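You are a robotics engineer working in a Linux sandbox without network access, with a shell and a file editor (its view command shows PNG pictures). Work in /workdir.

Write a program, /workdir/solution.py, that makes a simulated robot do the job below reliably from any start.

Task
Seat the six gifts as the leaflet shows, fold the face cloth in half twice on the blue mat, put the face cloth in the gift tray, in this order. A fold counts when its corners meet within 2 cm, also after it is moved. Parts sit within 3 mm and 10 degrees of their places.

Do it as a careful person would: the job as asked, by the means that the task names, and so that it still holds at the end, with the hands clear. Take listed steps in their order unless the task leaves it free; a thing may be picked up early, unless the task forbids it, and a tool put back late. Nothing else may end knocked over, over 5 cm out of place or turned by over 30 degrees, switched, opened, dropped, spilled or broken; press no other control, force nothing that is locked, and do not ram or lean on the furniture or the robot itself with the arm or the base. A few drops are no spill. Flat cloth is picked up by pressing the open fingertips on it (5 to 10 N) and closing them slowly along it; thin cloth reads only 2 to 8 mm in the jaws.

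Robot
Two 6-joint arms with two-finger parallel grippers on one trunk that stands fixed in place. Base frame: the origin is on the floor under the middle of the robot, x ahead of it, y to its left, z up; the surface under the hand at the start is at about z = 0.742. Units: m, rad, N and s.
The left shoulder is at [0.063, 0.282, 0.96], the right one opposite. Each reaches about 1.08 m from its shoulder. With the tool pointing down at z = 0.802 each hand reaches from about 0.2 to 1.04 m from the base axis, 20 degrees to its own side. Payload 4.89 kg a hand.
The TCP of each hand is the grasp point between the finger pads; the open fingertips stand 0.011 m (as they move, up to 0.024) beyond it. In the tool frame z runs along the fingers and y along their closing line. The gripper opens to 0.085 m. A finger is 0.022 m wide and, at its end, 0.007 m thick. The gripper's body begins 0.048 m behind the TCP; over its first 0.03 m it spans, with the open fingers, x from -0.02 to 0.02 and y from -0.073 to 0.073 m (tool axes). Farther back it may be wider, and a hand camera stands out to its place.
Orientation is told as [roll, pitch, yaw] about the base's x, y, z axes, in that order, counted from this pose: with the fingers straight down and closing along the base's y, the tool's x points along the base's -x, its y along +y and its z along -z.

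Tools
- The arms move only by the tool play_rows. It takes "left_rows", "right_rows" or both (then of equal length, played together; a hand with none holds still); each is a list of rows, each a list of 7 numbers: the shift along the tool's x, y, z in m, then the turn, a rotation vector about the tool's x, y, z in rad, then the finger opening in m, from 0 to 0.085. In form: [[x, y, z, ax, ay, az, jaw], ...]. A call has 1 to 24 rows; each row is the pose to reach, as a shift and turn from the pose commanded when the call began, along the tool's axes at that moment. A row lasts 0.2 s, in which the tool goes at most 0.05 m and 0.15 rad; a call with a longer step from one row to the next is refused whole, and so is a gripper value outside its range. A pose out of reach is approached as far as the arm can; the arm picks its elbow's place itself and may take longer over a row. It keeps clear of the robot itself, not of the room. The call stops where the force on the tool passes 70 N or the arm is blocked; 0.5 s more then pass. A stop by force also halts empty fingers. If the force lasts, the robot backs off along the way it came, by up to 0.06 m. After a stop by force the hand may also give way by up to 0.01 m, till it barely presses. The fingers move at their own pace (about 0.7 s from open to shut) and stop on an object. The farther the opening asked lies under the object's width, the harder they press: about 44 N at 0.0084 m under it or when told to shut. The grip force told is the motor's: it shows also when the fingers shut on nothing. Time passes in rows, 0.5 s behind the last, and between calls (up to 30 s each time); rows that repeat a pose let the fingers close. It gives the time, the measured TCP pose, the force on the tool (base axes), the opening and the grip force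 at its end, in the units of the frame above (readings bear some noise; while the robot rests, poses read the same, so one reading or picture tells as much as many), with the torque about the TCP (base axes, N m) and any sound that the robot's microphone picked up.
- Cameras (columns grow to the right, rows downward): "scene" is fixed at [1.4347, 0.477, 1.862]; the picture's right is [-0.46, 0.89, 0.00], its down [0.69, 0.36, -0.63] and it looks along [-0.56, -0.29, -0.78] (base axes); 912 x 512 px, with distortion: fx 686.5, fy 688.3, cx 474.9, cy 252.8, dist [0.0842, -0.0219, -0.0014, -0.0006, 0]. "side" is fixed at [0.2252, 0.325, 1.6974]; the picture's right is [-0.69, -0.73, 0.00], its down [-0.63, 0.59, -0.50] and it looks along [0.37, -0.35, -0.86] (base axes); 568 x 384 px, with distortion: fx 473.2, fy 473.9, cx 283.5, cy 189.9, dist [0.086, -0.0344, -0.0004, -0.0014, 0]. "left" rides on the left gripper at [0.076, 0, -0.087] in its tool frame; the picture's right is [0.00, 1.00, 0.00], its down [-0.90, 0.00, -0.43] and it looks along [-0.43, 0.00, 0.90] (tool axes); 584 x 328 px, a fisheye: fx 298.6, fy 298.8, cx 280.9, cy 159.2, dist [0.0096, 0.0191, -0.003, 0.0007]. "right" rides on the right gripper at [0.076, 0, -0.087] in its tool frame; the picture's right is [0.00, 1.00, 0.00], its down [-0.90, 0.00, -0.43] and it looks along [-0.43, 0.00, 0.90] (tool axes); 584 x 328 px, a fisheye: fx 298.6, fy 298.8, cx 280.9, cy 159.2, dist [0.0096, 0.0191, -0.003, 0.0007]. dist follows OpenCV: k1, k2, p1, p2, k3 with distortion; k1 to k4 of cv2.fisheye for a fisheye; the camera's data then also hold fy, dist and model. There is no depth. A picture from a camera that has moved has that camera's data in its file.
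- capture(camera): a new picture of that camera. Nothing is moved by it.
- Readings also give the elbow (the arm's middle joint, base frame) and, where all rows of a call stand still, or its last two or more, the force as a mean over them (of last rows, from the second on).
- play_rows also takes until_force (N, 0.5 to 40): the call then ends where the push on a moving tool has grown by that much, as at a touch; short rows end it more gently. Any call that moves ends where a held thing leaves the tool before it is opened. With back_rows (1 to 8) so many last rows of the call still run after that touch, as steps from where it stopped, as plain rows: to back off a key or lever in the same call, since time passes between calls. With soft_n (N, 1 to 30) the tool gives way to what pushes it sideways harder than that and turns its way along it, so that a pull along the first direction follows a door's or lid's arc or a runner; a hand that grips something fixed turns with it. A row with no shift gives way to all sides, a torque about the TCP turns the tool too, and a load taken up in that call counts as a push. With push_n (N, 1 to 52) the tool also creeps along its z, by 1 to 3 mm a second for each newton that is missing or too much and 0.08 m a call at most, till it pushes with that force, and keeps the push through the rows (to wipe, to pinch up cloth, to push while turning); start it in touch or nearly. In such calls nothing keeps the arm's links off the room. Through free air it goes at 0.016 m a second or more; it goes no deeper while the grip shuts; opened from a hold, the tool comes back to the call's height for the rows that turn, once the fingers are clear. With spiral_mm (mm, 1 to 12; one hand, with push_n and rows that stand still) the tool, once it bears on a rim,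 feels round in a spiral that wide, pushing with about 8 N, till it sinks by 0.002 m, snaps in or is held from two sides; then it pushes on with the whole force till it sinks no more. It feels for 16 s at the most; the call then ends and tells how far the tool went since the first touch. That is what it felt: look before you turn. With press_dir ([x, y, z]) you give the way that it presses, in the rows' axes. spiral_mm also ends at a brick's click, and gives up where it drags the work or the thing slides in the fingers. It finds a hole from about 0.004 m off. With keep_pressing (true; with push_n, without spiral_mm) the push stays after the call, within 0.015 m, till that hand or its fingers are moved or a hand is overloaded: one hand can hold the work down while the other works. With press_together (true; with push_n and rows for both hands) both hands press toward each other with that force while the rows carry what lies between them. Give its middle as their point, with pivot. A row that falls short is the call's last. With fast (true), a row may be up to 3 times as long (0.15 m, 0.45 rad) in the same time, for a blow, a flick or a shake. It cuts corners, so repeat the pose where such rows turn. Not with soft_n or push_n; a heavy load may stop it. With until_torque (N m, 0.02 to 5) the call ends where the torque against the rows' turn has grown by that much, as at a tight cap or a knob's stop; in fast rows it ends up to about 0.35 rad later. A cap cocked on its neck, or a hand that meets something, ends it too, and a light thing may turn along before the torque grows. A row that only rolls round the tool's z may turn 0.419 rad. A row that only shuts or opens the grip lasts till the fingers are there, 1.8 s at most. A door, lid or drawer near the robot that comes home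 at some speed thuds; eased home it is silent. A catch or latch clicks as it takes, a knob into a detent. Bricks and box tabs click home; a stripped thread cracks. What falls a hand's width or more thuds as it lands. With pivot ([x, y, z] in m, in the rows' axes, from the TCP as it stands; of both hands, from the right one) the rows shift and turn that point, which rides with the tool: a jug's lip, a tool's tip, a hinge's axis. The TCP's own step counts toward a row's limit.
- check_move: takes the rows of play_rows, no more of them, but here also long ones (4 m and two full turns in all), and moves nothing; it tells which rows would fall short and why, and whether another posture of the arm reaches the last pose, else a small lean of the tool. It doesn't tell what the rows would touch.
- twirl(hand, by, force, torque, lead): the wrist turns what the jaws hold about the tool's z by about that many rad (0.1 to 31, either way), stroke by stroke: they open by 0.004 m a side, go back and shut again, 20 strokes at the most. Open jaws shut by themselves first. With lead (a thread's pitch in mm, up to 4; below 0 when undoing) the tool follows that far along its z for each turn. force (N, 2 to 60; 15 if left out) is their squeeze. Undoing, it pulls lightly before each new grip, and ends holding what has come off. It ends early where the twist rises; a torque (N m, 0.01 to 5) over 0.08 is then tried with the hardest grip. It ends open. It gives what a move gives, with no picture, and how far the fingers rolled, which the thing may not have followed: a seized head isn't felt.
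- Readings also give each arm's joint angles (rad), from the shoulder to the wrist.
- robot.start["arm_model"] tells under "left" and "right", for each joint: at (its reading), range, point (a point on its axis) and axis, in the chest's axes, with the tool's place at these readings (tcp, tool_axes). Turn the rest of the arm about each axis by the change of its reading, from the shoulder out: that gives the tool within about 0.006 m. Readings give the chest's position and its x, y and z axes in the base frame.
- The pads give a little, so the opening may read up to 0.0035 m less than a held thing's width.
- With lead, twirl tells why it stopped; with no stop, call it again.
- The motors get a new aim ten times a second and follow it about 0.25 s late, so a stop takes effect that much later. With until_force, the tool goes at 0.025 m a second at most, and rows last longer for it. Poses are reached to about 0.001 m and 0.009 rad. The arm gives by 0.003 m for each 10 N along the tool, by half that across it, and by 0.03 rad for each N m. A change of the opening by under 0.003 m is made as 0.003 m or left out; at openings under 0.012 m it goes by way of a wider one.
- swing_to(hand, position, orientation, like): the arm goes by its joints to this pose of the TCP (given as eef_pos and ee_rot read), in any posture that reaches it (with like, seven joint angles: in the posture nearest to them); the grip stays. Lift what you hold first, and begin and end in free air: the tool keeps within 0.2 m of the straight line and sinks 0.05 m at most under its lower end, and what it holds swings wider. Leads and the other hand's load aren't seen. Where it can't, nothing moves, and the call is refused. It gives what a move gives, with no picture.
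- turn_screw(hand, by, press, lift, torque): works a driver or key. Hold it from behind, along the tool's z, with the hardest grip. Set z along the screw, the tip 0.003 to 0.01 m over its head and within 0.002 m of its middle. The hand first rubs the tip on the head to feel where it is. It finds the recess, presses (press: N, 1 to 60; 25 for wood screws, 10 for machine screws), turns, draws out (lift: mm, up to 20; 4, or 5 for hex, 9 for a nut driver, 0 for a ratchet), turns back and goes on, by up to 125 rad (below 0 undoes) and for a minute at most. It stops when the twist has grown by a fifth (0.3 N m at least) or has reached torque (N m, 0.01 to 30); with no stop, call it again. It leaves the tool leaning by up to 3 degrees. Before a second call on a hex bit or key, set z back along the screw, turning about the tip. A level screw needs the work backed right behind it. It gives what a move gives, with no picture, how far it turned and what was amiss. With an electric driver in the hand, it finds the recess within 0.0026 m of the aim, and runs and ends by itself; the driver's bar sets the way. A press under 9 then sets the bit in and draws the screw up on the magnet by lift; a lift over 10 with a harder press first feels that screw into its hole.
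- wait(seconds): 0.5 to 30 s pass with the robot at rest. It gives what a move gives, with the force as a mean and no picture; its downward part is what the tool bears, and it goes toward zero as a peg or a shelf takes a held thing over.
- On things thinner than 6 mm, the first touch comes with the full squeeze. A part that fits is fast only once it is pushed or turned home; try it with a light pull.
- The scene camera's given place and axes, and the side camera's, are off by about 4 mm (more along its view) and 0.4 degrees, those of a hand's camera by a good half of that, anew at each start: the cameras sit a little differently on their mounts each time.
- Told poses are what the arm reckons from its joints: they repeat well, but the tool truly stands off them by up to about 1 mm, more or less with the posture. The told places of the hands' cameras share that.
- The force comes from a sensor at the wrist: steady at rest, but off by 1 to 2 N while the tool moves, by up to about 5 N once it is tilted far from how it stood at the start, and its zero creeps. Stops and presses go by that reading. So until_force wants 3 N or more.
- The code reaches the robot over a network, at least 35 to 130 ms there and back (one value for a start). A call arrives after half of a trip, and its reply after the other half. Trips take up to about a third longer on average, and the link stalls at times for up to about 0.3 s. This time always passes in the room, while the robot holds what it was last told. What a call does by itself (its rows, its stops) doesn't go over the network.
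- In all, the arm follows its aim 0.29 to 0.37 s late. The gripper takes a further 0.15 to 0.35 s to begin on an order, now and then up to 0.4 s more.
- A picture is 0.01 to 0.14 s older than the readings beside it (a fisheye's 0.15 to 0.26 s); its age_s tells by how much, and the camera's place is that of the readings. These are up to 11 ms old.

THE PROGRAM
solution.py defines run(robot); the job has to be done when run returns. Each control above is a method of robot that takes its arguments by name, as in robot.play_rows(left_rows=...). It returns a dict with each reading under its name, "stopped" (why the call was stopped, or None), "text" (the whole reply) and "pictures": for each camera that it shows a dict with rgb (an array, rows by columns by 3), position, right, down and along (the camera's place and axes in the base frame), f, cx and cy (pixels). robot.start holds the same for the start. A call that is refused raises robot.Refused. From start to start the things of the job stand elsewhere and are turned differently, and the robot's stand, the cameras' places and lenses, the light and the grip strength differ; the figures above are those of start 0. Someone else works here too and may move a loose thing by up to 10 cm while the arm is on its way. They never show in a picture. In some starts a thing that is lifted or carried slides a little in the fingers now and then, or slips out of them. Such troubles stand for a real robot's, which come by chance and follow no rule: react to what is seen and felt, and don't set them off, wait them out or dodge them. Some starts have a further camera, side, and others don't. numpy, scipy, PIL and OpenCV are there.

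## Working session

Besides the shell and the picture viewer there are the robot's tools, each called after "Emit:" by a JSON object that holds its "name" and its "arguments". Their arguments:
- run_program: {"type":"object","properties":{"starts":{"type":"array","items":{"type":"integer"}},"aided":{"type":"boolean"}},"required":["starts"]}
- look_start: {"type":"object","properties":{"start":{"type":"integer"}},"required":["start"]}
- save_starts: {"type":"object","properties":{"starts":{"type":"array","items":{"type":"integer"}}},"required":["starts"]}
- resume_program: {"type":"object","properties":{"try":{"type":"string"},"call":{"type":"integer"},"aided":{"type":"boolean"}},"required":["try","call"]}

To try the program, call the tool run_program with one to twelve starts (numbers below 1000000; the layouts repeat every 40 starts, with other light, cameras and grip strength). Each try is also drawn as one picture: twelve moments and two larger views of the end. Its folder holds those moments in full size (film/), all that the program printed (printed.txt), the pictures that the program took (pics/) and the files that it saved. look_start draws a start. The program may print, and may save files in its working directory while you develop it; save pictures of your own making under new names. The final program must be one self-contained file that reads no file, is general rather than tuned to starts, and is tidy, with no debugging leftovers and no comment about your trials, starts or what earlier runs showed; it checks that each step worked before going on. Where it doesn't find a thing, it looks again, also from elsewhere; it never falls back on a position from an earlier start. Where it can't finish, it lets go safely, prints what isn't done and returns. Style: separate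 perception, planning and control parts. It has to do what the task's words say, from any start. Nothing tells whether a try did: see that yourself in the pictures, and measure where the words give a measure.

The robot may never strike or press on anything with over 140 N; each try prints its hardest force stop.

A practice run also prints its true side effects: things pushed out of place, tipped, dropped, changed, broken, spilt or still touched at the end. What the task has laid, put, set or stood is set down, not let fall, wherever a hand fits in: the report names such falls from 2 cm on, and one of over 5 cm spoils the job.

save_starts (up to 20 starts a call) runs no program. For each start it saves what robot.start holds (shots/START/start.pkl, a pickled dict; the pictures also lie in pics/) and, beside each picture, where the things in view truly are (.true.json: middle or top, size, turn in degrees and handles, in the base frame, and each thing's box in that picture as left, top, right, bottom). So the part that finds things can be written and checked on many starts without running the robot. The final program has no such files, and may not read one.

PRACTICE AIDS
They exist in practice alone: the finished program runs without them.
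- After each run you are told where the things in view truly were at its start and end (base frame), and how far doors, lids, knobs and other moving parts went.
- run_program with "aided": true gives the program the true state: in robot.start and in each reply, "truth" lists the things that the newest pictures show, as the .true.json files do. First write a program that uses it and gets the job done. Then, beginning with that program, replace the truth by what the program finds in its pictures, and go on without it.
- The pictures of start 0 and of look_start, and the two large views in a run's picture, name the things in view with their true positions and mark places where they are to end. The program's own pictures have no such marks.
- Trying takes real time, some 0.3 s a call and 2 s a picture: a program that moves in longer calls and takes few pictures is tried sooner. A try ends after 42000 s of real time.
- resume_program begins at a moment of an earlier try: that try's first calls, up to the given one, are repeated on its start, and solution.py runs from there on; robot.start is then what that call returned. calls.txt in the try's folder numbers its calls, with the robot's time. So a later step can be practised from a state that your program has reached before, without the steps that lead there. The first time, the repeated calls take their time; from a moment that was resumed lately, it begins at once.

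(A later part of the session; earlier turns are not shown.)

```bash
cd /workdir && ls && wc -l src/* && cat src/00_head.py src/10_geometry.py
```

```text
build.py
dev.py
ed.py
exp
montage.py
pics
pv.py
runs
shots
sol.py
solution.py
src
start0
t
v
   66 src/00_head.py
   80 src/10_geometry.py
  342 src/20_see.py
  268 src/40_plan.py
  356 src/60_control.py
   17 src/90_run.py
 1129 total
"""Pack the face care gift tray: seat six gifts, fold the face cloth twice, lay it in the tray.

The file has five parts: the things of the job, geometry, perception, planning and control.
Lengths are in metres, angles in radians, and a flat pose is (x, y, yaw) in the base frame.
"""
import itertools
import time
from collections import namedtuple

import cv2
import numpy as np
from scipy import ndimage
from scipy.optimize import least_squares
from scipy.spatial.transform import Rotation

# ======================================================================================
# The things of the job
# ======================================================================================

HANDS = ("left", "right")
TABLE = 0.742
MAT = np.array([0.744, 0.456])

# The leaflet is an A3 sheet on a stand that leans back from the mat.
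LEAFLET_WIDTH, LEAFLET_DEPTH, LEAFLET_HEIGHT = 0.42, 0.14, 0.263

# In the tray's frame y points from the insert to the compartment for the cloth.
TRAY = np.array([0.21, 0.29])
TRAY_RIM = TABLE + 0.035
TRAY_FLOOR = TABLE + 0.004
INSERT_TOP = TABLE + 0.034
POCKET_FLOOR = TABLE + 0.024
INSERT = (-0.1014, 0.1014, -0.1416, -0.0356)
COMPARTMENT = (-0.099, 0.099, -0.033, 0.139)

# period: the turn after which a gift looks the same again (0 for a round one).
# pocket: its place in the tray's frame, as the leaflet shows it.
# bands: the colours of its top along its length, as (colour, width, from, to).
Gift = namedtuple("Gift", "name width length height period pocket bands")
GIFTS = (
    Gift("face cream jar", 0.048, 0.048, 0.036, 0, (-0.0698, -0.0885),
         (("silver", 0.048, -0.024, 0.024),)),
    Gift("serum bottle", 0.028, 0.075, 0.024, 2 * np.pi, (-0.0154, -0.0885),
         (("yellow", 0.023, 0.017, 0.0375), ("white", 0.023, -0.0295, 0.0078))),
    Gift("eye cream pot", 0.034, 0.034, 0.029, 0, (0.0318, -0.0635),
         (("green", 0.034, -0.017, 0.017),)),
    Gift("lip balm pot", 0.028, 0.028, 0.028, 0, (0.0318, -0.1145),
         (("red", 0.028, -0.014, 0.014),)),
    Gift("honey soap", 0.030, 0.040, 0.025, np.pi, (0.0770, -0.0633),
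         (("yellow", 0.03, 0.0083, 0.02), ("white", 0.03, -0.0083, 0.0083),
          ("yellow", 0.03, -0.02, -0.0083))),
    Gift("sea salt soap", 0.030, 0.040, 0.025, np.pi, (0.0770, -0.1137),
         (("azure", 0.03, 0.0083, 0.02), ("white", 0.03, -0.0083, 0.0083),
          ("azure", 0.03, -0.02, -0.0083))),
)
# Where a gift is: its flat pose and the height that it stands on.
Spot = namedtuple("Spot", "pose foot")

CLOTH = 0.25
LAYER = 0.006


class Unfinished(Exception):
    """A step of the job could not be done."""


# ======================================================================================
# Geometry
# ======================================================================================

UP = np.array([0.0, 0.0, 1.0])


def norm(v):
    return np.linalg.norm(v, axis=-1)


def unit(v):
    v = np.asarray(v, float)
    return v / np.maximum(norm(v), 1e-12)[..., None]


def wrap(angle, period=2 * np.pi):
    return (angle + period / 2) % period - period / 2


def heading(v):
    return np.arctan2(v[1], v[0])


def direction(angle):
    return np.stack([np.cos(angle), np.sin(angle)], -1)


def leftward(v):
    return np.stack([-v[..., 1], v[..., 0]], -1)


def turned(points, angle):
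    c, s = np.cos(angle), np.sin(angle)
    return np.asarray(points, float) @ np.array([[c, s], [-s, c]])


def to_world(pose, points):
    return turned(points, pose[2]) + pose[:2]


def to_local(pose, points):
    return turned(np.asarray(points, float)[..., :2] - pose[:2], -pose[2])


def at_height(points, z=0.0):
    points = np.asarray(points, float)[..., :2]
    return np.concatenate([points, np.broadcast_to(z, points.shape[:-1])[..., None]], -1)


def box(x0, x1, y0, y1):
    """The corners of a rectangle, counterclockwise."""
    return np.array([[x0, y0], [x1, y0], [x1, y1], [x0, y1]])


def centred_box(size):
    return box(-size[0] / 2, size[0] / 2, -size[1] / 2, size[1] / 2)


def disc(diameter):
    return direction(np.linspace(0, 2 * np.pi, 48, endpoint=False)) * diameter / 2


def box_distance(pose, size, points):
    """How far points lie outside a rectangle; below zero inside it."""
    over = np.abs(to_local(pose, points)) - np.asarray(size) / 2
    return norm(np.maximum(over, 0)) + np.minimum(over.max(-1), 0)


def along_outline(polygon, spacing, trim=0.0):
    """Points on a counterclockwise polygon with their outward normals."""
    points, normals = [], []
    for a, b in zip(polygon, np.roll(polygon, -1, 0)):
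        way, length = unit(b - a), norm(b - a) - 2 * trim
        count = max(1, int(round(length / spacing)))
        points += [a + way * (trim + length * (k + 0.5) / count) for k in range(count)]
        normals += [-leftward(way)] * count
    return np.array(points), np.array(normals)
```

```bash
cd /workdir && cat src/20_see.py
```

```text
# ======================================================================================
# Perception
# ======================================================================================

# Chroma is (log red/green, log blue/green). Pictures are balanced so that the mat has this one.
MAT_CHROMA = np.array([-0.23, 0.19])

# Each colour: hue and its tolerance in degrees, least and most saturation, least and most
# log brightness over the mat's.
COLOURS = {
    "mat": (140, 25, 0.16, 0.45, -0.9, 0.4),
    "purple": (62, 22, 0.22, 0.9, -1.0, 1.0),
    "cream": (290, 45, 0.07, 0.35, -0.1, 2.0),
    "pink": (12, 24, 0.17, 0.75, -1.0, 2.0),
    "white": (0, 180, -1.0, 0.18, -0.1, 2.0),
    "silver": (0, 180, -1.0, 0.18, -0.3, 2.0),
    "green": (218, 28, 0.2, 3.0, -0.8, 2.0),
    "red": (4, 22, 0.5, 3.0, -1.0, 2.0),
    "yellow": (285, 25, 0.3, 3.0, -1.0, 2.0),
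    "azure": (155, 18, 0.46, 3.0, -0.5, 2.0),
}

# Mixes of red, green and blue that are higher on a colour than on what may lie around it.
CONTRASTS = {
    "purple": (0, -1, 1), "silver": (0, 1, -1), "white": (0.25, 0, 0.25), "green": (-0.5, 1, -0.5),
    "red": (0.5, -0.5, 0), "yellow": (0.25, 0.25, -0.5), "azure": (-0.7, 0.2, 0.5),
}


class View:
    """A picture with its camera's model and its balanced colours."""

    def __init__(self, picture, balance=None, mount=None, opening=None):
        self.picture = picture
        self.origin = np.array(picture["position"], float)
        self.axes = np.array([picture[k] for k in ("right", "down", "along")], float)
        self.mount = np.zeros(6) if mount is None else mount
        self.rgb = np.asarray(picture["rgb"], np.float32)
        logs = np.log(cv2.GaussianBlur(self.rgb, (0, 0), 0.7) + 4)
        tone = np.dstack([logs[..., 0] - logs[..., 1], logs[..., 2] - logs[..., 1], logs.mean(-1)])
        self.balance = self._balance(tone, balance)
        self.tone = (tone - self.balance).astype(np.float32)
        self.clear = np.ones(tone.shape[:2], np.float32)
        if opening is not None:
            self._hide_fingers(opening)
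        self._masks = {}

    @staticmethod
    def _balance(tone, earlier):
        pixels = tone[::3, ::3].reshape(-1, 3)
        centre = MAT_CHROMA
        for radius in (0.16, 0.1, 0.08):
            near = pixels[norm(pixels[:, :2] - centre[:2]) < radius]
            if len(near) < 0.03 * len(pixels):
                return np.array([0.0, 0.0, 4.65]) if earlier is None else earlier
            centre = np.median(near, 0)
        return centre - [*MAT_CHROMA, 0.0]

    def _hide_fingers(self, opening):
        tool = self.axes.T @ CAMERA_AXES
        half, tip = opening / 2, finger_reach(opening)
        pad = [(x, y, z) for x in (-0.0125, 0.013) for y, z in (
            (half - 0.001, tip + 0.002), (half + 0.01, tip + 0.002), (half + 0.016, -0.02),
            (half - 0.001, -0.02))]
        link = [(x, y, z) for x in (-0.014, 0.016) for y, z in (
            (half, tip - 0.04), (half + 0.022, tip - 0.04), (0.072, -0.06), (0.012, -0.06))]
        for part, side in itertools.product((pad, link), (1, -1)):
            corners = self.origin + (np.array(part) * [1, side, 1] - CAMERA_PLACE) @ tool.T
            hull = cv2.convexHull(self.project(corners).astype(np.int32))
            cv2.fillConvexPoly(self.clear, hull, 0.0)

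    def project(self, points, mount=None):
        """The pixels at which points of the base frame appear."""
        mount = self.mount if mount is None else mount
        seen = (np.asarray(points, float) - self.origin) @ self.axes.T - mount[:3]
        x, y, z = np.moveaxis(seen + np.cross(seen, mount[3:]), -1, 0)
        lens = self.picture
        k = list(lens.get("dist", ())) + [0.0] * 5
        if lens.get("model") == "fisheye":
            off_axis = np.maximum(np.hypot(x, y), 1e-9)
            angle = np.minimum(np.arctan2(off_axis, z), 1.6)
            t = angle ** 2
            scale = angle * (1 + t * (k[0] + t * (k[1] + t * (k[2] + t * k[3])))) / off_axis
            u, v = x * scale, y * scale
        else:
            a, b = np.clip(np.stack([x, y]) / np.maximum(z, 1e-3), -3, 3)
            t = np.minimum(a * a + b * b, 2.0)
            scale = 1 + t * (k[0] + t * (k[1] + t * k[4]))
            u = a * scale + 2 * k[2] * a * b + k[3] * (t + 2 * a * a)
            v = b * scale + 2 * k[3] * a * b + k[2] * (t + 2 * b * b)
        return np.stack([lens["f"] * u + lens["cx"], lens.get("fy", lens["f"]) * v + lens["cy"]], -1)

    def mask(self, colour):
        """Where the picture has this colour; "seen" is all that the fingers leave clear."""
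        if colour == "seen":
            return self.clear
        if colour not in self._masks:
            hue, spread, pale, vivid, dark, bright = COLOURS[colour]
            u, v, level = np.moveaxis(self.tone, -1, 0)
            strength = np.hypot(u, v)
            self._masks[colour] = self.clear * (
                (np.abs(wrap(np.arctan2(v, u) - np.radians(hue))) <= np.radians(spread))
                & (strength > pale) & (strength < vivid) & (level > dark) & (level < bright))
        return self._masks[colour]

    def contrast(self, colour):
        red, blue, level = self.balance
        gains = np.exp((red + blue) / 3 - level - np.array([red, 0.0, blue]))
        return self.rgb @ np.float32(gains * CONTRASTS[colour])


def sample(image, pixels):
    pixels = pixels.astype(np.float32)
    return cv2.remap(image, pixels[..., 0], pixels[..., 1], cv2.INTER_LINEAR)


class Chart:
    """A grid on a level plane, onto which pictures are drawn as if seen from straight above."""

    def __init__(self, pose, size, cell):
        self.pose, self.cell = np.asarray(pose, float), cell
        self.half = np.round(np.asarray(size) / 2 / cell).astype(int)
        columns, rows = (np.arange(2 * h + 1) for h in self.half)
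        self.points = self.place(np.stack(np.meshgrid(columns, rows), -1))

    def place(self, cells):
        return to_world(self.pose, (np.asarray(cells) - self.half) * self.cell)

    def cells(self, points):
        return to_local(self.pose, points) / self.cell + self.half

    def draw(self, view, colours, z):
        pixels = view.project(at_height(self.points, z))
        return {colour: sample(view.mask(colour), pixels) for colour in colours}

    def cover(self, layer, polygon, angle):
        """For each cell: the layer's sum under the polygon put there, as an area."""
        corners = turned(polygon, angle - self.pose[2]) / self.cell
        reach = np.ceil(np.abs(corners).max(0)).astype(int)
        fine = np.zeros(4 * (2 * reach[::-1] + 1), np.float32)
        cv2.fillConvexPoly(fine, np.round((corners + reach) * 4 + 1.5).astype(np.int32), 1.0)
        kernel = cv2.resize(fine, None, fx=0.25, fy=0.25, interpolation=cv2.INTER_AREA)
        kernel *= area(polygon) / kernel.sum()
        return cv2.filter2D(layer, -1, kernel, borderType=cv2.BORDER_CONSTANT)

    def best(self, score, angles):
        """The pose with the highest score, where score(angle) rates every cell."""
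        found = []
        for angle in angles:
            _, top, _, cell = cv2.minMaxLoc(score(angle))
            found.append((top, np.array([*self.place(cell), angle])))
        return max(found, key=lambda f: f[0])

    def search(self, score, period, step):
        if not period:
            return self.best(score, [0.0])
        _, pose = self.best(score, np.arange(0, period, step))
        return self.best(score, pose[2] + np.linspace(-0.8, 0.8, 9) * step)


def area(polygon):
    return cv2.contourArea(np.asarray(polygon, np.float32))


def find_mat(views):
    chart = Chart((0.75, 0.0, 0.0), (1.5, 2.0), 0.005)
    layers = [chart.draw(view, ("mat", "seen"), TABLE) for view in views]
    blue, seen = (np.max([layer[k] for layer in layers], 0) for k in ("mat", "seen"))
    votes = 1.6 * blue - 0.6 * seen
    score, pose = chart.search(lambda a: chart.cover(votes, centred_box(MAT), a), np.pi, 0.05)
    return pose if score > 0.3 * MAT.prod() else None


def find_tray(view, mat):
    chart = Chart(mat, MAT + 0.2, 0.003)
    layer = chart.draw(view, ("purple", "cream", "mat"), INSERT_TOP)
    insert, compartment = box(*INSERT), box(*COMPARTMENT)

    def score(angle):
        purple = chart.cover(layer["purple"] - layer["mat"], insert, angle) / area(insert)
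        cream = chart.cover(layer["cream"] - layer["mat"], compartment, angle) / area(compartment)
        return purple * (0.75 + 0.25 * cream)

    return chart.search(score, 2 * np.pi, 0.1)


def leaflet_side(views, mat):
    """At which long side of the mat the leaflet stands: 1 for the mat's +y, or -1."""
    rim, outward = along_outline(box(-0.5, 0.5, 0, 1), 0.1)
    spots = np.stack([rim - 0.04 * outward, rim + 0.04 * outward])
    flat, z = spots * [LEAFLET_WIDTH, LEAFLET_DEPTH], TABLE + spots[..., 1] * LEAFLET_HEIGHT
    guesses = list(itertools.product((1, -1), np.arange(-0.2, 0.21, 0.015),
                                     np.arange(-0.01, 0.051, 0.01), np.arange(-0.09, 0.091, 0.03)))
    points = np.array([
        at_height(to_world(mat, side * to_world(np.array([x, MAT[1] / 2 + gap, twist]), flat)), z)
        for side, x, gap, twist in guesses])
    scores = np.zeros(len(guesses))
    for view in views:
        pixels = view.project(points).reshape(len(guesses), -1, 2)
        paper = view.mask("white") * np.clip(view.tone[..., 2], 0, 0.6)
        bright, seen = (sample(image, pixels).reshape(len(guesses), 2, -1)
                        for image in (paper, view.clear))
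        scores += (np.clip(bright[:, 0] - bright[:, 1], -0.2, 0.2) * seen.min(1)).mean(1)
    return guesses[scores.argmax()][0]


def top_outline(gift, margin=0.0):
    if not gift.period:
        return disc(gift.width + 2 * margin)
    return centred_box(np.array([gift.width, gift.length]) + 2 * margin)


def band_outline(gift, band):
    _, width, start, end = band
    return box(-width / 2, width / 2, start, end) if gift.period else disc(width)


def find_gift(view, gift, chart, foot, allowed):
    """Match the colours of the gift's top; gives a score from 0 to 1 and the pose."""
    own = {band[0] for band in gift.bands}
    layer = chart.draw(view, own | {"seen"}, foot + gift.height)
    alike = np.max([layer[colour] for colour in own] + [0.6 * (1 - layer["seen"])], 0)
    inner, outer = top_outline(gift, 0.003), top_outline(gift, 0.011)

    def score(angle):
        shares = [chart.cover(layer[band[0]], band_outline(gift, band), angle)
                  / area(band_outline(gift, band)) for band in gift.bands]
        around = chart.cover(alike, outer, angle) - chart.cover(alike, inner, angle)
        inside = np.prod(np.clip(shares, 0, 1), 0) ** (1 / len(shares))
        return np.float32(allowed * inside * (1 - around / (area(outer) - area(inner))))

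    return chart.search(score, gift.period, 0.2)


Edge = namedtuple("Edge", "points normals z colour")


def trace_edge(view, edge, pose, span):
    """Look for a modelled edge along its normals.

    Gives the pixels found, the normals in the picture, which points are in view and which of
    those show an edge.
    """
    steps = np.linspace(-span, span, 2 * int(span / 0.00025) + 1)
    lines = edge.points[:, None] + edge.normals[:, None] * steps[:, None]
    pixels = view.project(at_height(to_world(pose, lines), edge.z))
    fall = -ndimage.gaussian_filter1d(sample(view.contrast(edge.colour), pixels), 2.5, order=1)
    peak = np.clip(fall.argmax(1), 1, len(steps) - 2)
    rows = np.arange(len(peak))
    before, top, after = (fall[rows, peak + k] for k in (-1, 0, 1))
    across = (pixels[rows, peak + 1] - pixels[rows, peak - 1]) / 2
    fraction = np.clip((after - before) / np.maximum(2 * (2 * top - before - after), 1e-9), -1, 1)
    in_view = sample(view.clear, pixels).min(1) > 0.99
    found = pixels[rows, peak] + fraction[:, None] * across
    return found, unit(across), in_view, in_view & (top > 0.012)


def fit_edges(shots, pose, spans, fit_mount=False):
    """Refine a pose, and if asked the camera's mount, so that modelled edges meet those seen.

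    shots are pairs of a view and an edge. Gives the pose, the mount, and for each shot how many
    points agree with the fit and how many are in view.
    """
    guess = np.concatenate([pose, shots[0][0].mount])
    doubt = np.array([0.02, 0.02, 0.3] + [0.0015] * 3 + [0.002] * 3)[:9 if fit_mount else 3]
    change = np.zeros(len(doubt))

    def state(change):
        return guess + np.pad(change * doubt, (0, 9 - len(doubt)))

    def misses(change):
        q = state(change)
        return [((view.project(at_height(to_world(q, edge.points), edge.z), q[3:]) - found)
                 * across).sum(1)[shown]
                for (view, edge), (found, across, _, shown) in zip(shots, traces)]

    def costs(change):
        miss, scale = np.concatenate(misses(change)), span / 0.0025
        return np.concatenate([np.sign(miss) * scale * np.log1p((miss / scale) ** 2) ** 0.5, change])

    for span in spans:
        for view, _ in shots:
            view.mount = state(change)[3:]
        traces = [trace_edge(view, edge, state(change), span) for view, edge in shots]
        change = least_squares(costs, change, max_nfev=30).x
    counts = [((np.abs(miss) < 1.3).sum(), trace[2].sum())
              for miss, trace in zip(misses(change), traces)]
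    return state(change)[:3], state(change)[3:], np.array(counts)


def tray_shots(view, tray):
    """The insert's outer edge, its inner edge (at its foot if that side shows), and its ends."""
    points, normals = along_outline(box(*INSERT), 0.003, 0.004)
    inner = TRAY_FLOOR if to_local(tray, view.origin)[1] > INSERT[3] else INSERT_TOP
    facing = np.round(normals[:, 1])
    return [(view, Edge(points[facing == k], normals[facing == k], z, "purple"))
            for k, z in ((-1, INSERT_TOP), (1, inner), (0, INSERT_TOP))]


def measure_tray(view, tray):
    """The tray's exact pose from a close view, or None if it is not about where it was."""
    pose, _, counts = fit_edges(tray_shots(view, tray), tray, (0.008, 0.004, 0.002))
    chart = Chart(pose, (0.4, 0.5), 0.003)
    purple = chart.draw(view, ["purple"], INSERT_TOP)["purple"]
    x, y = np.moveaxis(to_local(pose, chart.points), -1, 0)
    stray = (np.abs(x) > INSERT[1] + 0.006) | (y < INSERT[2] - 0.006) | (y > INSERT[3] + 0.025)
    agrees = counts[:2, 0].sum() >= 20 and counts[2, 0] >= 8
    return pose if agrees and purple[stray].sum() < 0.06 * purple.sum() else None


def gift_edges(gift, pose, foot, camera):
    """The edges of a gift's top, less those whose side shows behind them."""
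    edges, top = [], foot + gift.height
    for band in gift.bands:
        points, normals = along_outline(band_outline(gift, band), 0.0015, 0.002 * bool(gift.period))
        slant = ((to_local(pose, camera) - points) * normals).sum(1) / (camera[2] - top)
        inner = box_distance(np.zeros(3), (gift.width, gift.length), points + 0.002 * normals) < 0
        keep = (slant < 0.05) | (inner & bool(gift.period))
        edges.append(Edge(points[keep], normals[keep], top, band[0]))
    return edges


def measure_gift(view, gift, spot):
    """The gift's exact spot from a close view, or None if its top does not show there."""
    edges = gift_edges(gift, spot.pose, spot.foot, view.origin)
    pose, _, counts = fit_edges([(view, edge) for edge in edges], spot.pose, (0.005, 0.003, 0.002))
    agreeing, in_view = counts.sum(0)
    return Spot(pose, spot.foot) if agreeing > max(10, 0.45 * in_view) else None


def spot_gift(view, gift, chart, tray):
    """The likeliest spot of a gift on the table, in the compartment or on the insert."""
    x, y = np.moveaxis(to_local(tray, chart.points), -1, 0)
    raised = (np.abs(x) < TRAY[0] / 2) & (y > -TRAY[1] / 2) & (y < INSERT[3])
    found = [(*find_gift(view, gift, chart, foot, allowed), foot)
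             for foot, allowed in ((TABLE, ~raised), (INSERT_TOP - 0.004, raised)) if allowed.any()]
    score, pose, foot = max(found, key=lambda f: f[0])
    if box_distance(tray, TRAY, pose) < 0:
        foot = max(foot, TRAY_FLOOR)
    return score, Spot(pose, foot)
```

```bash
cd /workdir && cat src/40_plan.py
```

```text
# ======================================================================================
# Planning
# ======================================================================================

# A pose of a tool: the TCP's position, the tool's axes as columns, and the finger opening.
Pose = namedtuple("Pose", "position axes opening")

OPEN = 0.085
CAMERA_PLACE = np.array([0.076, 0.0, -0.087])
CAMERA_AXES = np.array([[0.0, 1.0, 0.0], [-0.9024, 0.0, -0.431], [-0.431, 0.0, 0.9024]])
SIDE = {"left": 1, "right": -1}
ARM_BASE = {hand: np.array([0.06, 0.42 * side, 0.96]) for hand, side in SIDE.items()}
UPPER_ARM, FOREARM, WRIST_OFFSET, WRIST_LINK, TOOL_LENGTH = 0.425, 0.392, 0.134, 0.1, 0.242
ROLL_LIMIT = 2.98

Posture = namedtuple("Posture", "slack roll centres radii")


def finger_reach(opening):
    """How far the fingertips stand beyond the TCP."""
    return np.sqrt(0.057 ** 2 - (opening / 2 - 0.0063) ** 2) - 0.033


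def tool_axes(yaw, pitch=0.0, roll=0.0):
    """Unturned, the fingers point down, close along y and have the camera on their -x side."""
    return Rotation.from_euler("xyz", [roll, pitch, yaw]).as_matrix() * [-1, 1, -1]


def leaned(axes, toward, angle):
    """The same tool with its wrist tipped toward a level direction."""
    return Rotation.from_rotvec([-toward[1] * angle, toward[0] * angle, 0]).as_matrix() @ axes


def tips_at(point, axes, opening):
    """The pose that has the middle between the fingertips at a point."""
    return Pose(np.asarray(point) - finger_reach(opening) * axes[:, 2], axes, opening)


def tips(pose):
    return pose.position + finger_reach(pose.opening) * pose.axes[:, 2]


def shifted(pose, shift):
    return pose._replace(position=pose.position + shift)


def camera_on(target, distance, yaw, pitch=0.0):
    axes = tool_axes(yaw, pitch)
    return Pose(target - axes @ (CAMERA_PLACE + distance * CAMERA_AXES[2]), axes, OPEN)


def rest_pose(hand):
    return Pose(np.array([0.42, 0.42 * SIDE[hand], 1.2]), tool_axes(0.0), OPEN)


def cross(a, b):
    return np.array([a[1] * b[2] - a[2] * b[1], a[2] * b[0] - a[0] * b[2], a[0] * b[1] - a[1] * b[0]])


def wrist_frame(hand, position, along):
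    """The wrist's centre, the normal of the arm's plane and the last link before the tool."""
    centre = position - TOOL_LENGTH * along
    out = centre - ARM_BASE[hand]
    swing = heading(out) + SIDE[hand] * np.arcsin(min(1.0, WRIST_OFFSET / norm(out[:2])))
    normal = np.array([-np.sin(swing), np.cos(swing), 0.0])
    return centre, normal, unit(cross(along, normal))


def posture(hand, pose):
    """The arm's spare reach, its wrist roll, and balls that cover it from fingers to elbow."""
    x, z = pose.axes[:, 0], pose.axes[:, 2]
    centre, normal, link = wrist_frame(hand, pose.position, z)
    bend = centre - WRIST_LINK * link
    wrist = bend + SIDE[hand] * WRIST_OFFSET * normal
    span, way = norm(wrist - ARM_BASE[hand]), unit(wrist - ARM_BASE[hand])
    ahead = np.clip((UPPER_ARM ** 2 - FOREARM ** 2 + span ** 2) / (2 * span), 0, UPPER_ARM)
    elbow = ARM_BASE[hand] + ahead * way + np.sqrt(UPPER_ARM ** 2 - ahead ** 2) * cross(way, normal)
    finger, knuckle = pose.opening / 2 + 0.005, 0.04 + pose.opening / 8
    gripper = np.array([[0, finger, 0.005], [0, -finger, 0.005], [0, knuckle, -0.065],
                        [0, -knuckle, -0.065], [0.085, 0, -0.105], [0, 0, -0.11], [0, 0, -0.175]])
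    centres = np.vstack([pose.position + gripper @ pose.axes.T, centre, bend, (bend + wrist) / 2,
                         np.linspace(wrist, elbow, 8)])
    radii = np.array([0.013, 0.013, 0.026, 0.026, 0.035, 0.045, 0.045, 0.058, 0.058, 0.045, 0.058]
                     + [0.045] * 6 + [0.07])
    roll = np.arctan2(cross(link, x) @ z, -link @ x)
    return Posture(min(UPPER_ARM + FOREARM - span, span - 0.17), roll, centres, radii)


def sweep(hand, start, goal, share):
    """A pose on the straight way between two, with the wrist rolling within its range."""
    rolls = [posture(hand, pose).roll for pose in (start, goal)]
    poses = []
    for t in share:
        position = start.position + t * (goal.position - start.position)
        z = unit((1 - t) * start.axes[:, 2] + t * goal.axes[:, 2])
        link, roll = wrist_frame(hand, position, z)[2], rolls[0] + t * (rolls[1] - rolls[0])
        x = np.sin(roll) * cross(z, link) - np.cos(roll) * link
        poses.append(Pose(position, np.stack([x, cross(z, x), z], 1), goal.opening))
    return poses


def turn_between(a, b):
    return np.arccos(np.clip((np.trace(a.axes.T @ b.axes) - 1) / 2, -1, 1))


def arm_gap(a, b):
    return (norm(a.centres[:, None] - b.centres) - a.radii[:, None] - b.radii).min()


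class Bench:
    """What is known of the things on the table."""

    def __init__(self):
        self.mat = self.tray = None
        self.leaflet_sides = (1, -1)
        self.loose = {}
        self.seated = set()
        self.cloth = np.zeros((0, 2))

    def pocket(self, gift):
        return Spot(np.array([*to_world(self.tray, gift.pocket), self.tray[2]]), POCKET_FLOOR)

    def things(self, points, but=None):
        """For each thing on the mat: how far the points are from it, and the height of its top."""
        found = [(box_distance(self.tray, TRAY, points), TRAY_RIM)]
        for gift, spot in {**self.loose, **{g: self.pocket(g) for g in self.seated}}.items():
            if gift is not but:
                found.append((box_distance(spot.pose, (gift.width, gift.length), points)
                              if gift.period else norm(points - spot.pose[:2]) - gift.width / 2,
                              spot.foot + gift.height))
        if len(self.cloth):
            found.append((norm(points[:, None] - self.cloth).min(1) + 0.005, TABLE + 0.06))
        return found

    def room(self, arm):
        """How far an arm stays from the leaflet's side of the mat and, fingers aside, the table."""
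        gaps = [(arm.centres[2:, 2] - arm.radii[2:]).min() - TABLE + 0.02]
        slope = unit([LEAFLET_DEPTH, LEAFLET_HEIGHT])
        for side in self.leaflet_sides:
            out = side * to_local(self.mat, arm.centres)[:, 1] - MAT[1] / 2
            from_top = np.stack([out - LEAFLET_DEPTH, arm.centres[:, 2] - TABLE - LEAFLET_HEIGHT], 1)
            distance = np.where(from_top[:, 0] > 0, from_top[:, 1], np.where(
                from_top @ slope > 0, norm(from_top), from_top @ leftward(slope)))
            gaps.append((distance - arm.radii).min())
        return min(gaps)

    def margin(self, hand, pose, other=None):
        """The least of spare reach, spare wrist roll and spare room; a pose is good above zero."""
        arm = posture(hand, pose)
        spare = [arm.slack - 0.008, 0.1 * (ROLL_LIMIT - abs(arm.roll)), self.room(arm) - 0.015]
        return min(spare + ([arm_gap(arm, other) - 0.02] if other else []))

    def route(self, hand, start, goal, other):
        """Poses that lead through free air to the goal: straight, or else by a detour."""
        def least(way):
            return min(self.margin(hand, pose, other) for a, b in zip([start] + way, way)
                       for pose in sweep(hand, a, b, np.linspace(0.1, 1, 10)))

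        def drawn_in(pose, z, pull):
            inward = at_height(unit((ARM_BASE[hand] - pose.position)[:2]))
            position = at_height(pose.position, max(z, pose.position[2])) + pull * inward
            return Pose(position, pose.axes, goal.opening)

        needed = min(0.0, self.margin(hand, start, other), self.margin(hand, goal, other)) - 0.002
        ways = [[goal]]
        for z, pull in itertools.product((0.95, 1.08, 1.15), (0.0, 0.08, 0.16)):
            first, last = drawn_in(start, z, pull), drawn_in(goal, z, pull)
            ways += [[first, goal], [last, goal], [first, last, goal]]
        return next((way for way in ways if least(way) > needed), None)


def best_choice(choices, rate):
    rated = [(rate(choice), k) for k, choice in enumerate(choices)]
    return choices[max(rated)[1]] if rated and np.isfinite(max(rated)[0]) else None


def plan_look(bench, hands, target, distance, yaws, now):
    """A hand and its pose to look at a point from as straight above as its reach allows."""
    def rate(choice):
        hand, pose, pitch = choice
        if bench.margin(hand, pose) < 0.005:
            return -np.inf
        travel = norm(pose.position - now[hand].position) + 0.05 * turn_between(pose, now[hand])
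        return pitch - 0.5 * travel

    choices = [(hand, camera_on(target, distance, yaw, pitch), pitch) for hand in hands
               for yaw in yaws for pitch in (0.15, 0.0, -0.15, -0.3, -0.5)]
    choice = best_choice(choices, rate)
    return choice and choice[:2]


Transfer = namedtuple("Transfer", "hand yaw pitch turn spread")
HOVER = 0.085


def gift_grasp(gift, spot, yaw, pitch):
    """The tool's pose on a gift; yaw is counted from the gift's own."""
    depth = min(gift.height - 0.013, 0.018) - 0.008 * abs(np.sin(pitch))
    width = gift.width if abs(np.sin(yaw)) > 0.7 else gift.length
    return tips_at(at_height(spot.pose, spot.foot + gift.height - depth),
                   tool_axes(spot.pose[2] + yaw, pitch), width)


def finger_room(bench, gift, grasp):
    """How much room the fingers have beside a gift that they hold."""
    spots = [(x, side * (grasp.opening / 2 + 0.009), 0) for x in (-0.012, 0, 0.012) for side in (1, -1)]
    points = (tips(grasp) + np.array(spots) @ grasp.axes.T)[:, :2]
    things = bench.things(points, but=gift)
    things[0] = (np.abs(things[0][0]), TRAY_RIM - 0.004)
    return min([0.02] + [gaps.min() for gaps, top in things if top > tips(grasp)[2]])


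def plan_transfer(bench, gift, spot, goal, now, favoured):
    """How to take a gift from its spot to the goal with one hand, or None if no hand can."""
    quarters = np.pi / 2 * np.arange(4)
    turns = np.arange(0, 2 * np.pi, gift.period or np.pi / 6)
    yaws = quarters if gift.period else turns
    choices = []
    for pitches in ((0.0,), (-0.2, 0.2), (-0.4, 0.4), (-0.6,)):
        for hand, pitch in itertools.product(HANDS, pitches):
            def rate(place, yaw):
                grasp = gift_grasp(gift, place, yaw, pitch)
                margin = min(bench.margin(hand, shifted(grasp, UP * z)) for z in (0, HOVER))
                return grasp, margin, finger_room(bench, gift, grasp)

            ends = [(yaw, *rate(goal, yaw)) for yaw in quarters]
            for yaw in yaws:
                grasp, margin, room = rate(spot, yaw)
                for end_yaw, end, end_margin, end_room in ends:
                    turn = end_yaw - yaw
                    if min(margin, end_margin) < 0 or np.abs(wrap(turns - turn)).min() > 0.01:
                        continue
                    if end_room < 0.002 or room < -0.002 or grasp.opening > OPEN - 0.008:
                        continue
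                    score = (20 * min(margin, end_margin, 0.02) + 100 * min(room, 0.012)
                             + 60 * min(end_room, 0.008) - 30 * grasp.opening + (hand in favoured)
                             - 0.1 * (turn_between(now[hand], grasp) + turn_between(grasp, end)))
                    spread = np.clip(2 * room - 0.004, 0.008, 0.02)
                    choices.append((score, Transfer(hand, yaw, pitch, turn, spread)))
        if choices:
            return max(choices)[1]
    return None


def plan_staging(bench, gift, spot, now, favoured):
    """A free spot on the mat to which a gift can be taken, and from there to its pocket."""
    points = Chart(bench.mat, MAT - 0.1, 0.04).points.reshape(-1, 2)
    free = np.min([gaps for gaps, _ in bench.things(points, but=gift)], 0) > gift.length / 2 + 0.03
    stretch = np.max([norm(points - ARM_BASE[hand][:2]) for hand in HANDS], 0)
    for point in points[free][np.argsort(stretch[free])][:24:3]:
        for turn in (0.0, 0.8, -0.8, 1.6, -1.6):
            stage = Spot(np.array([*point, spot.pose[2] + turn]), TABLE)
            if (plan_transfer(bench, gift, spot, stage, now, favoured)
                    and plan_transfer(bench, gift, stage, bench.pocket(gift), now, favoured)):
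                return stage
    return None


def carry_way(bench, gift, hand, start, end, hang):
    """A way to above the end pose that keeps the gift's foot, hang below the TCP, just clear."""
    way = sweep(hand, start, end, np.linspace(0, 1, 2 + int(norm(end.position - start.position) / 0.03)))
    points = np.array([tips(pose)[:2] for pose in way])
    tops = np.max([np.where(gaps < gift.length / 2 + 0.045, top, TABLE)
                   for gaps, top in bench.things(points, but=gift)], 0)
    heights = np.maximum.accumulate(np.maximum(tops + 0.014 + hang, start.position[2]))
    return [Pose(at_height(pose.position, z), pose.axes, start.opening) for pose, z in zip(way, heights)]
```

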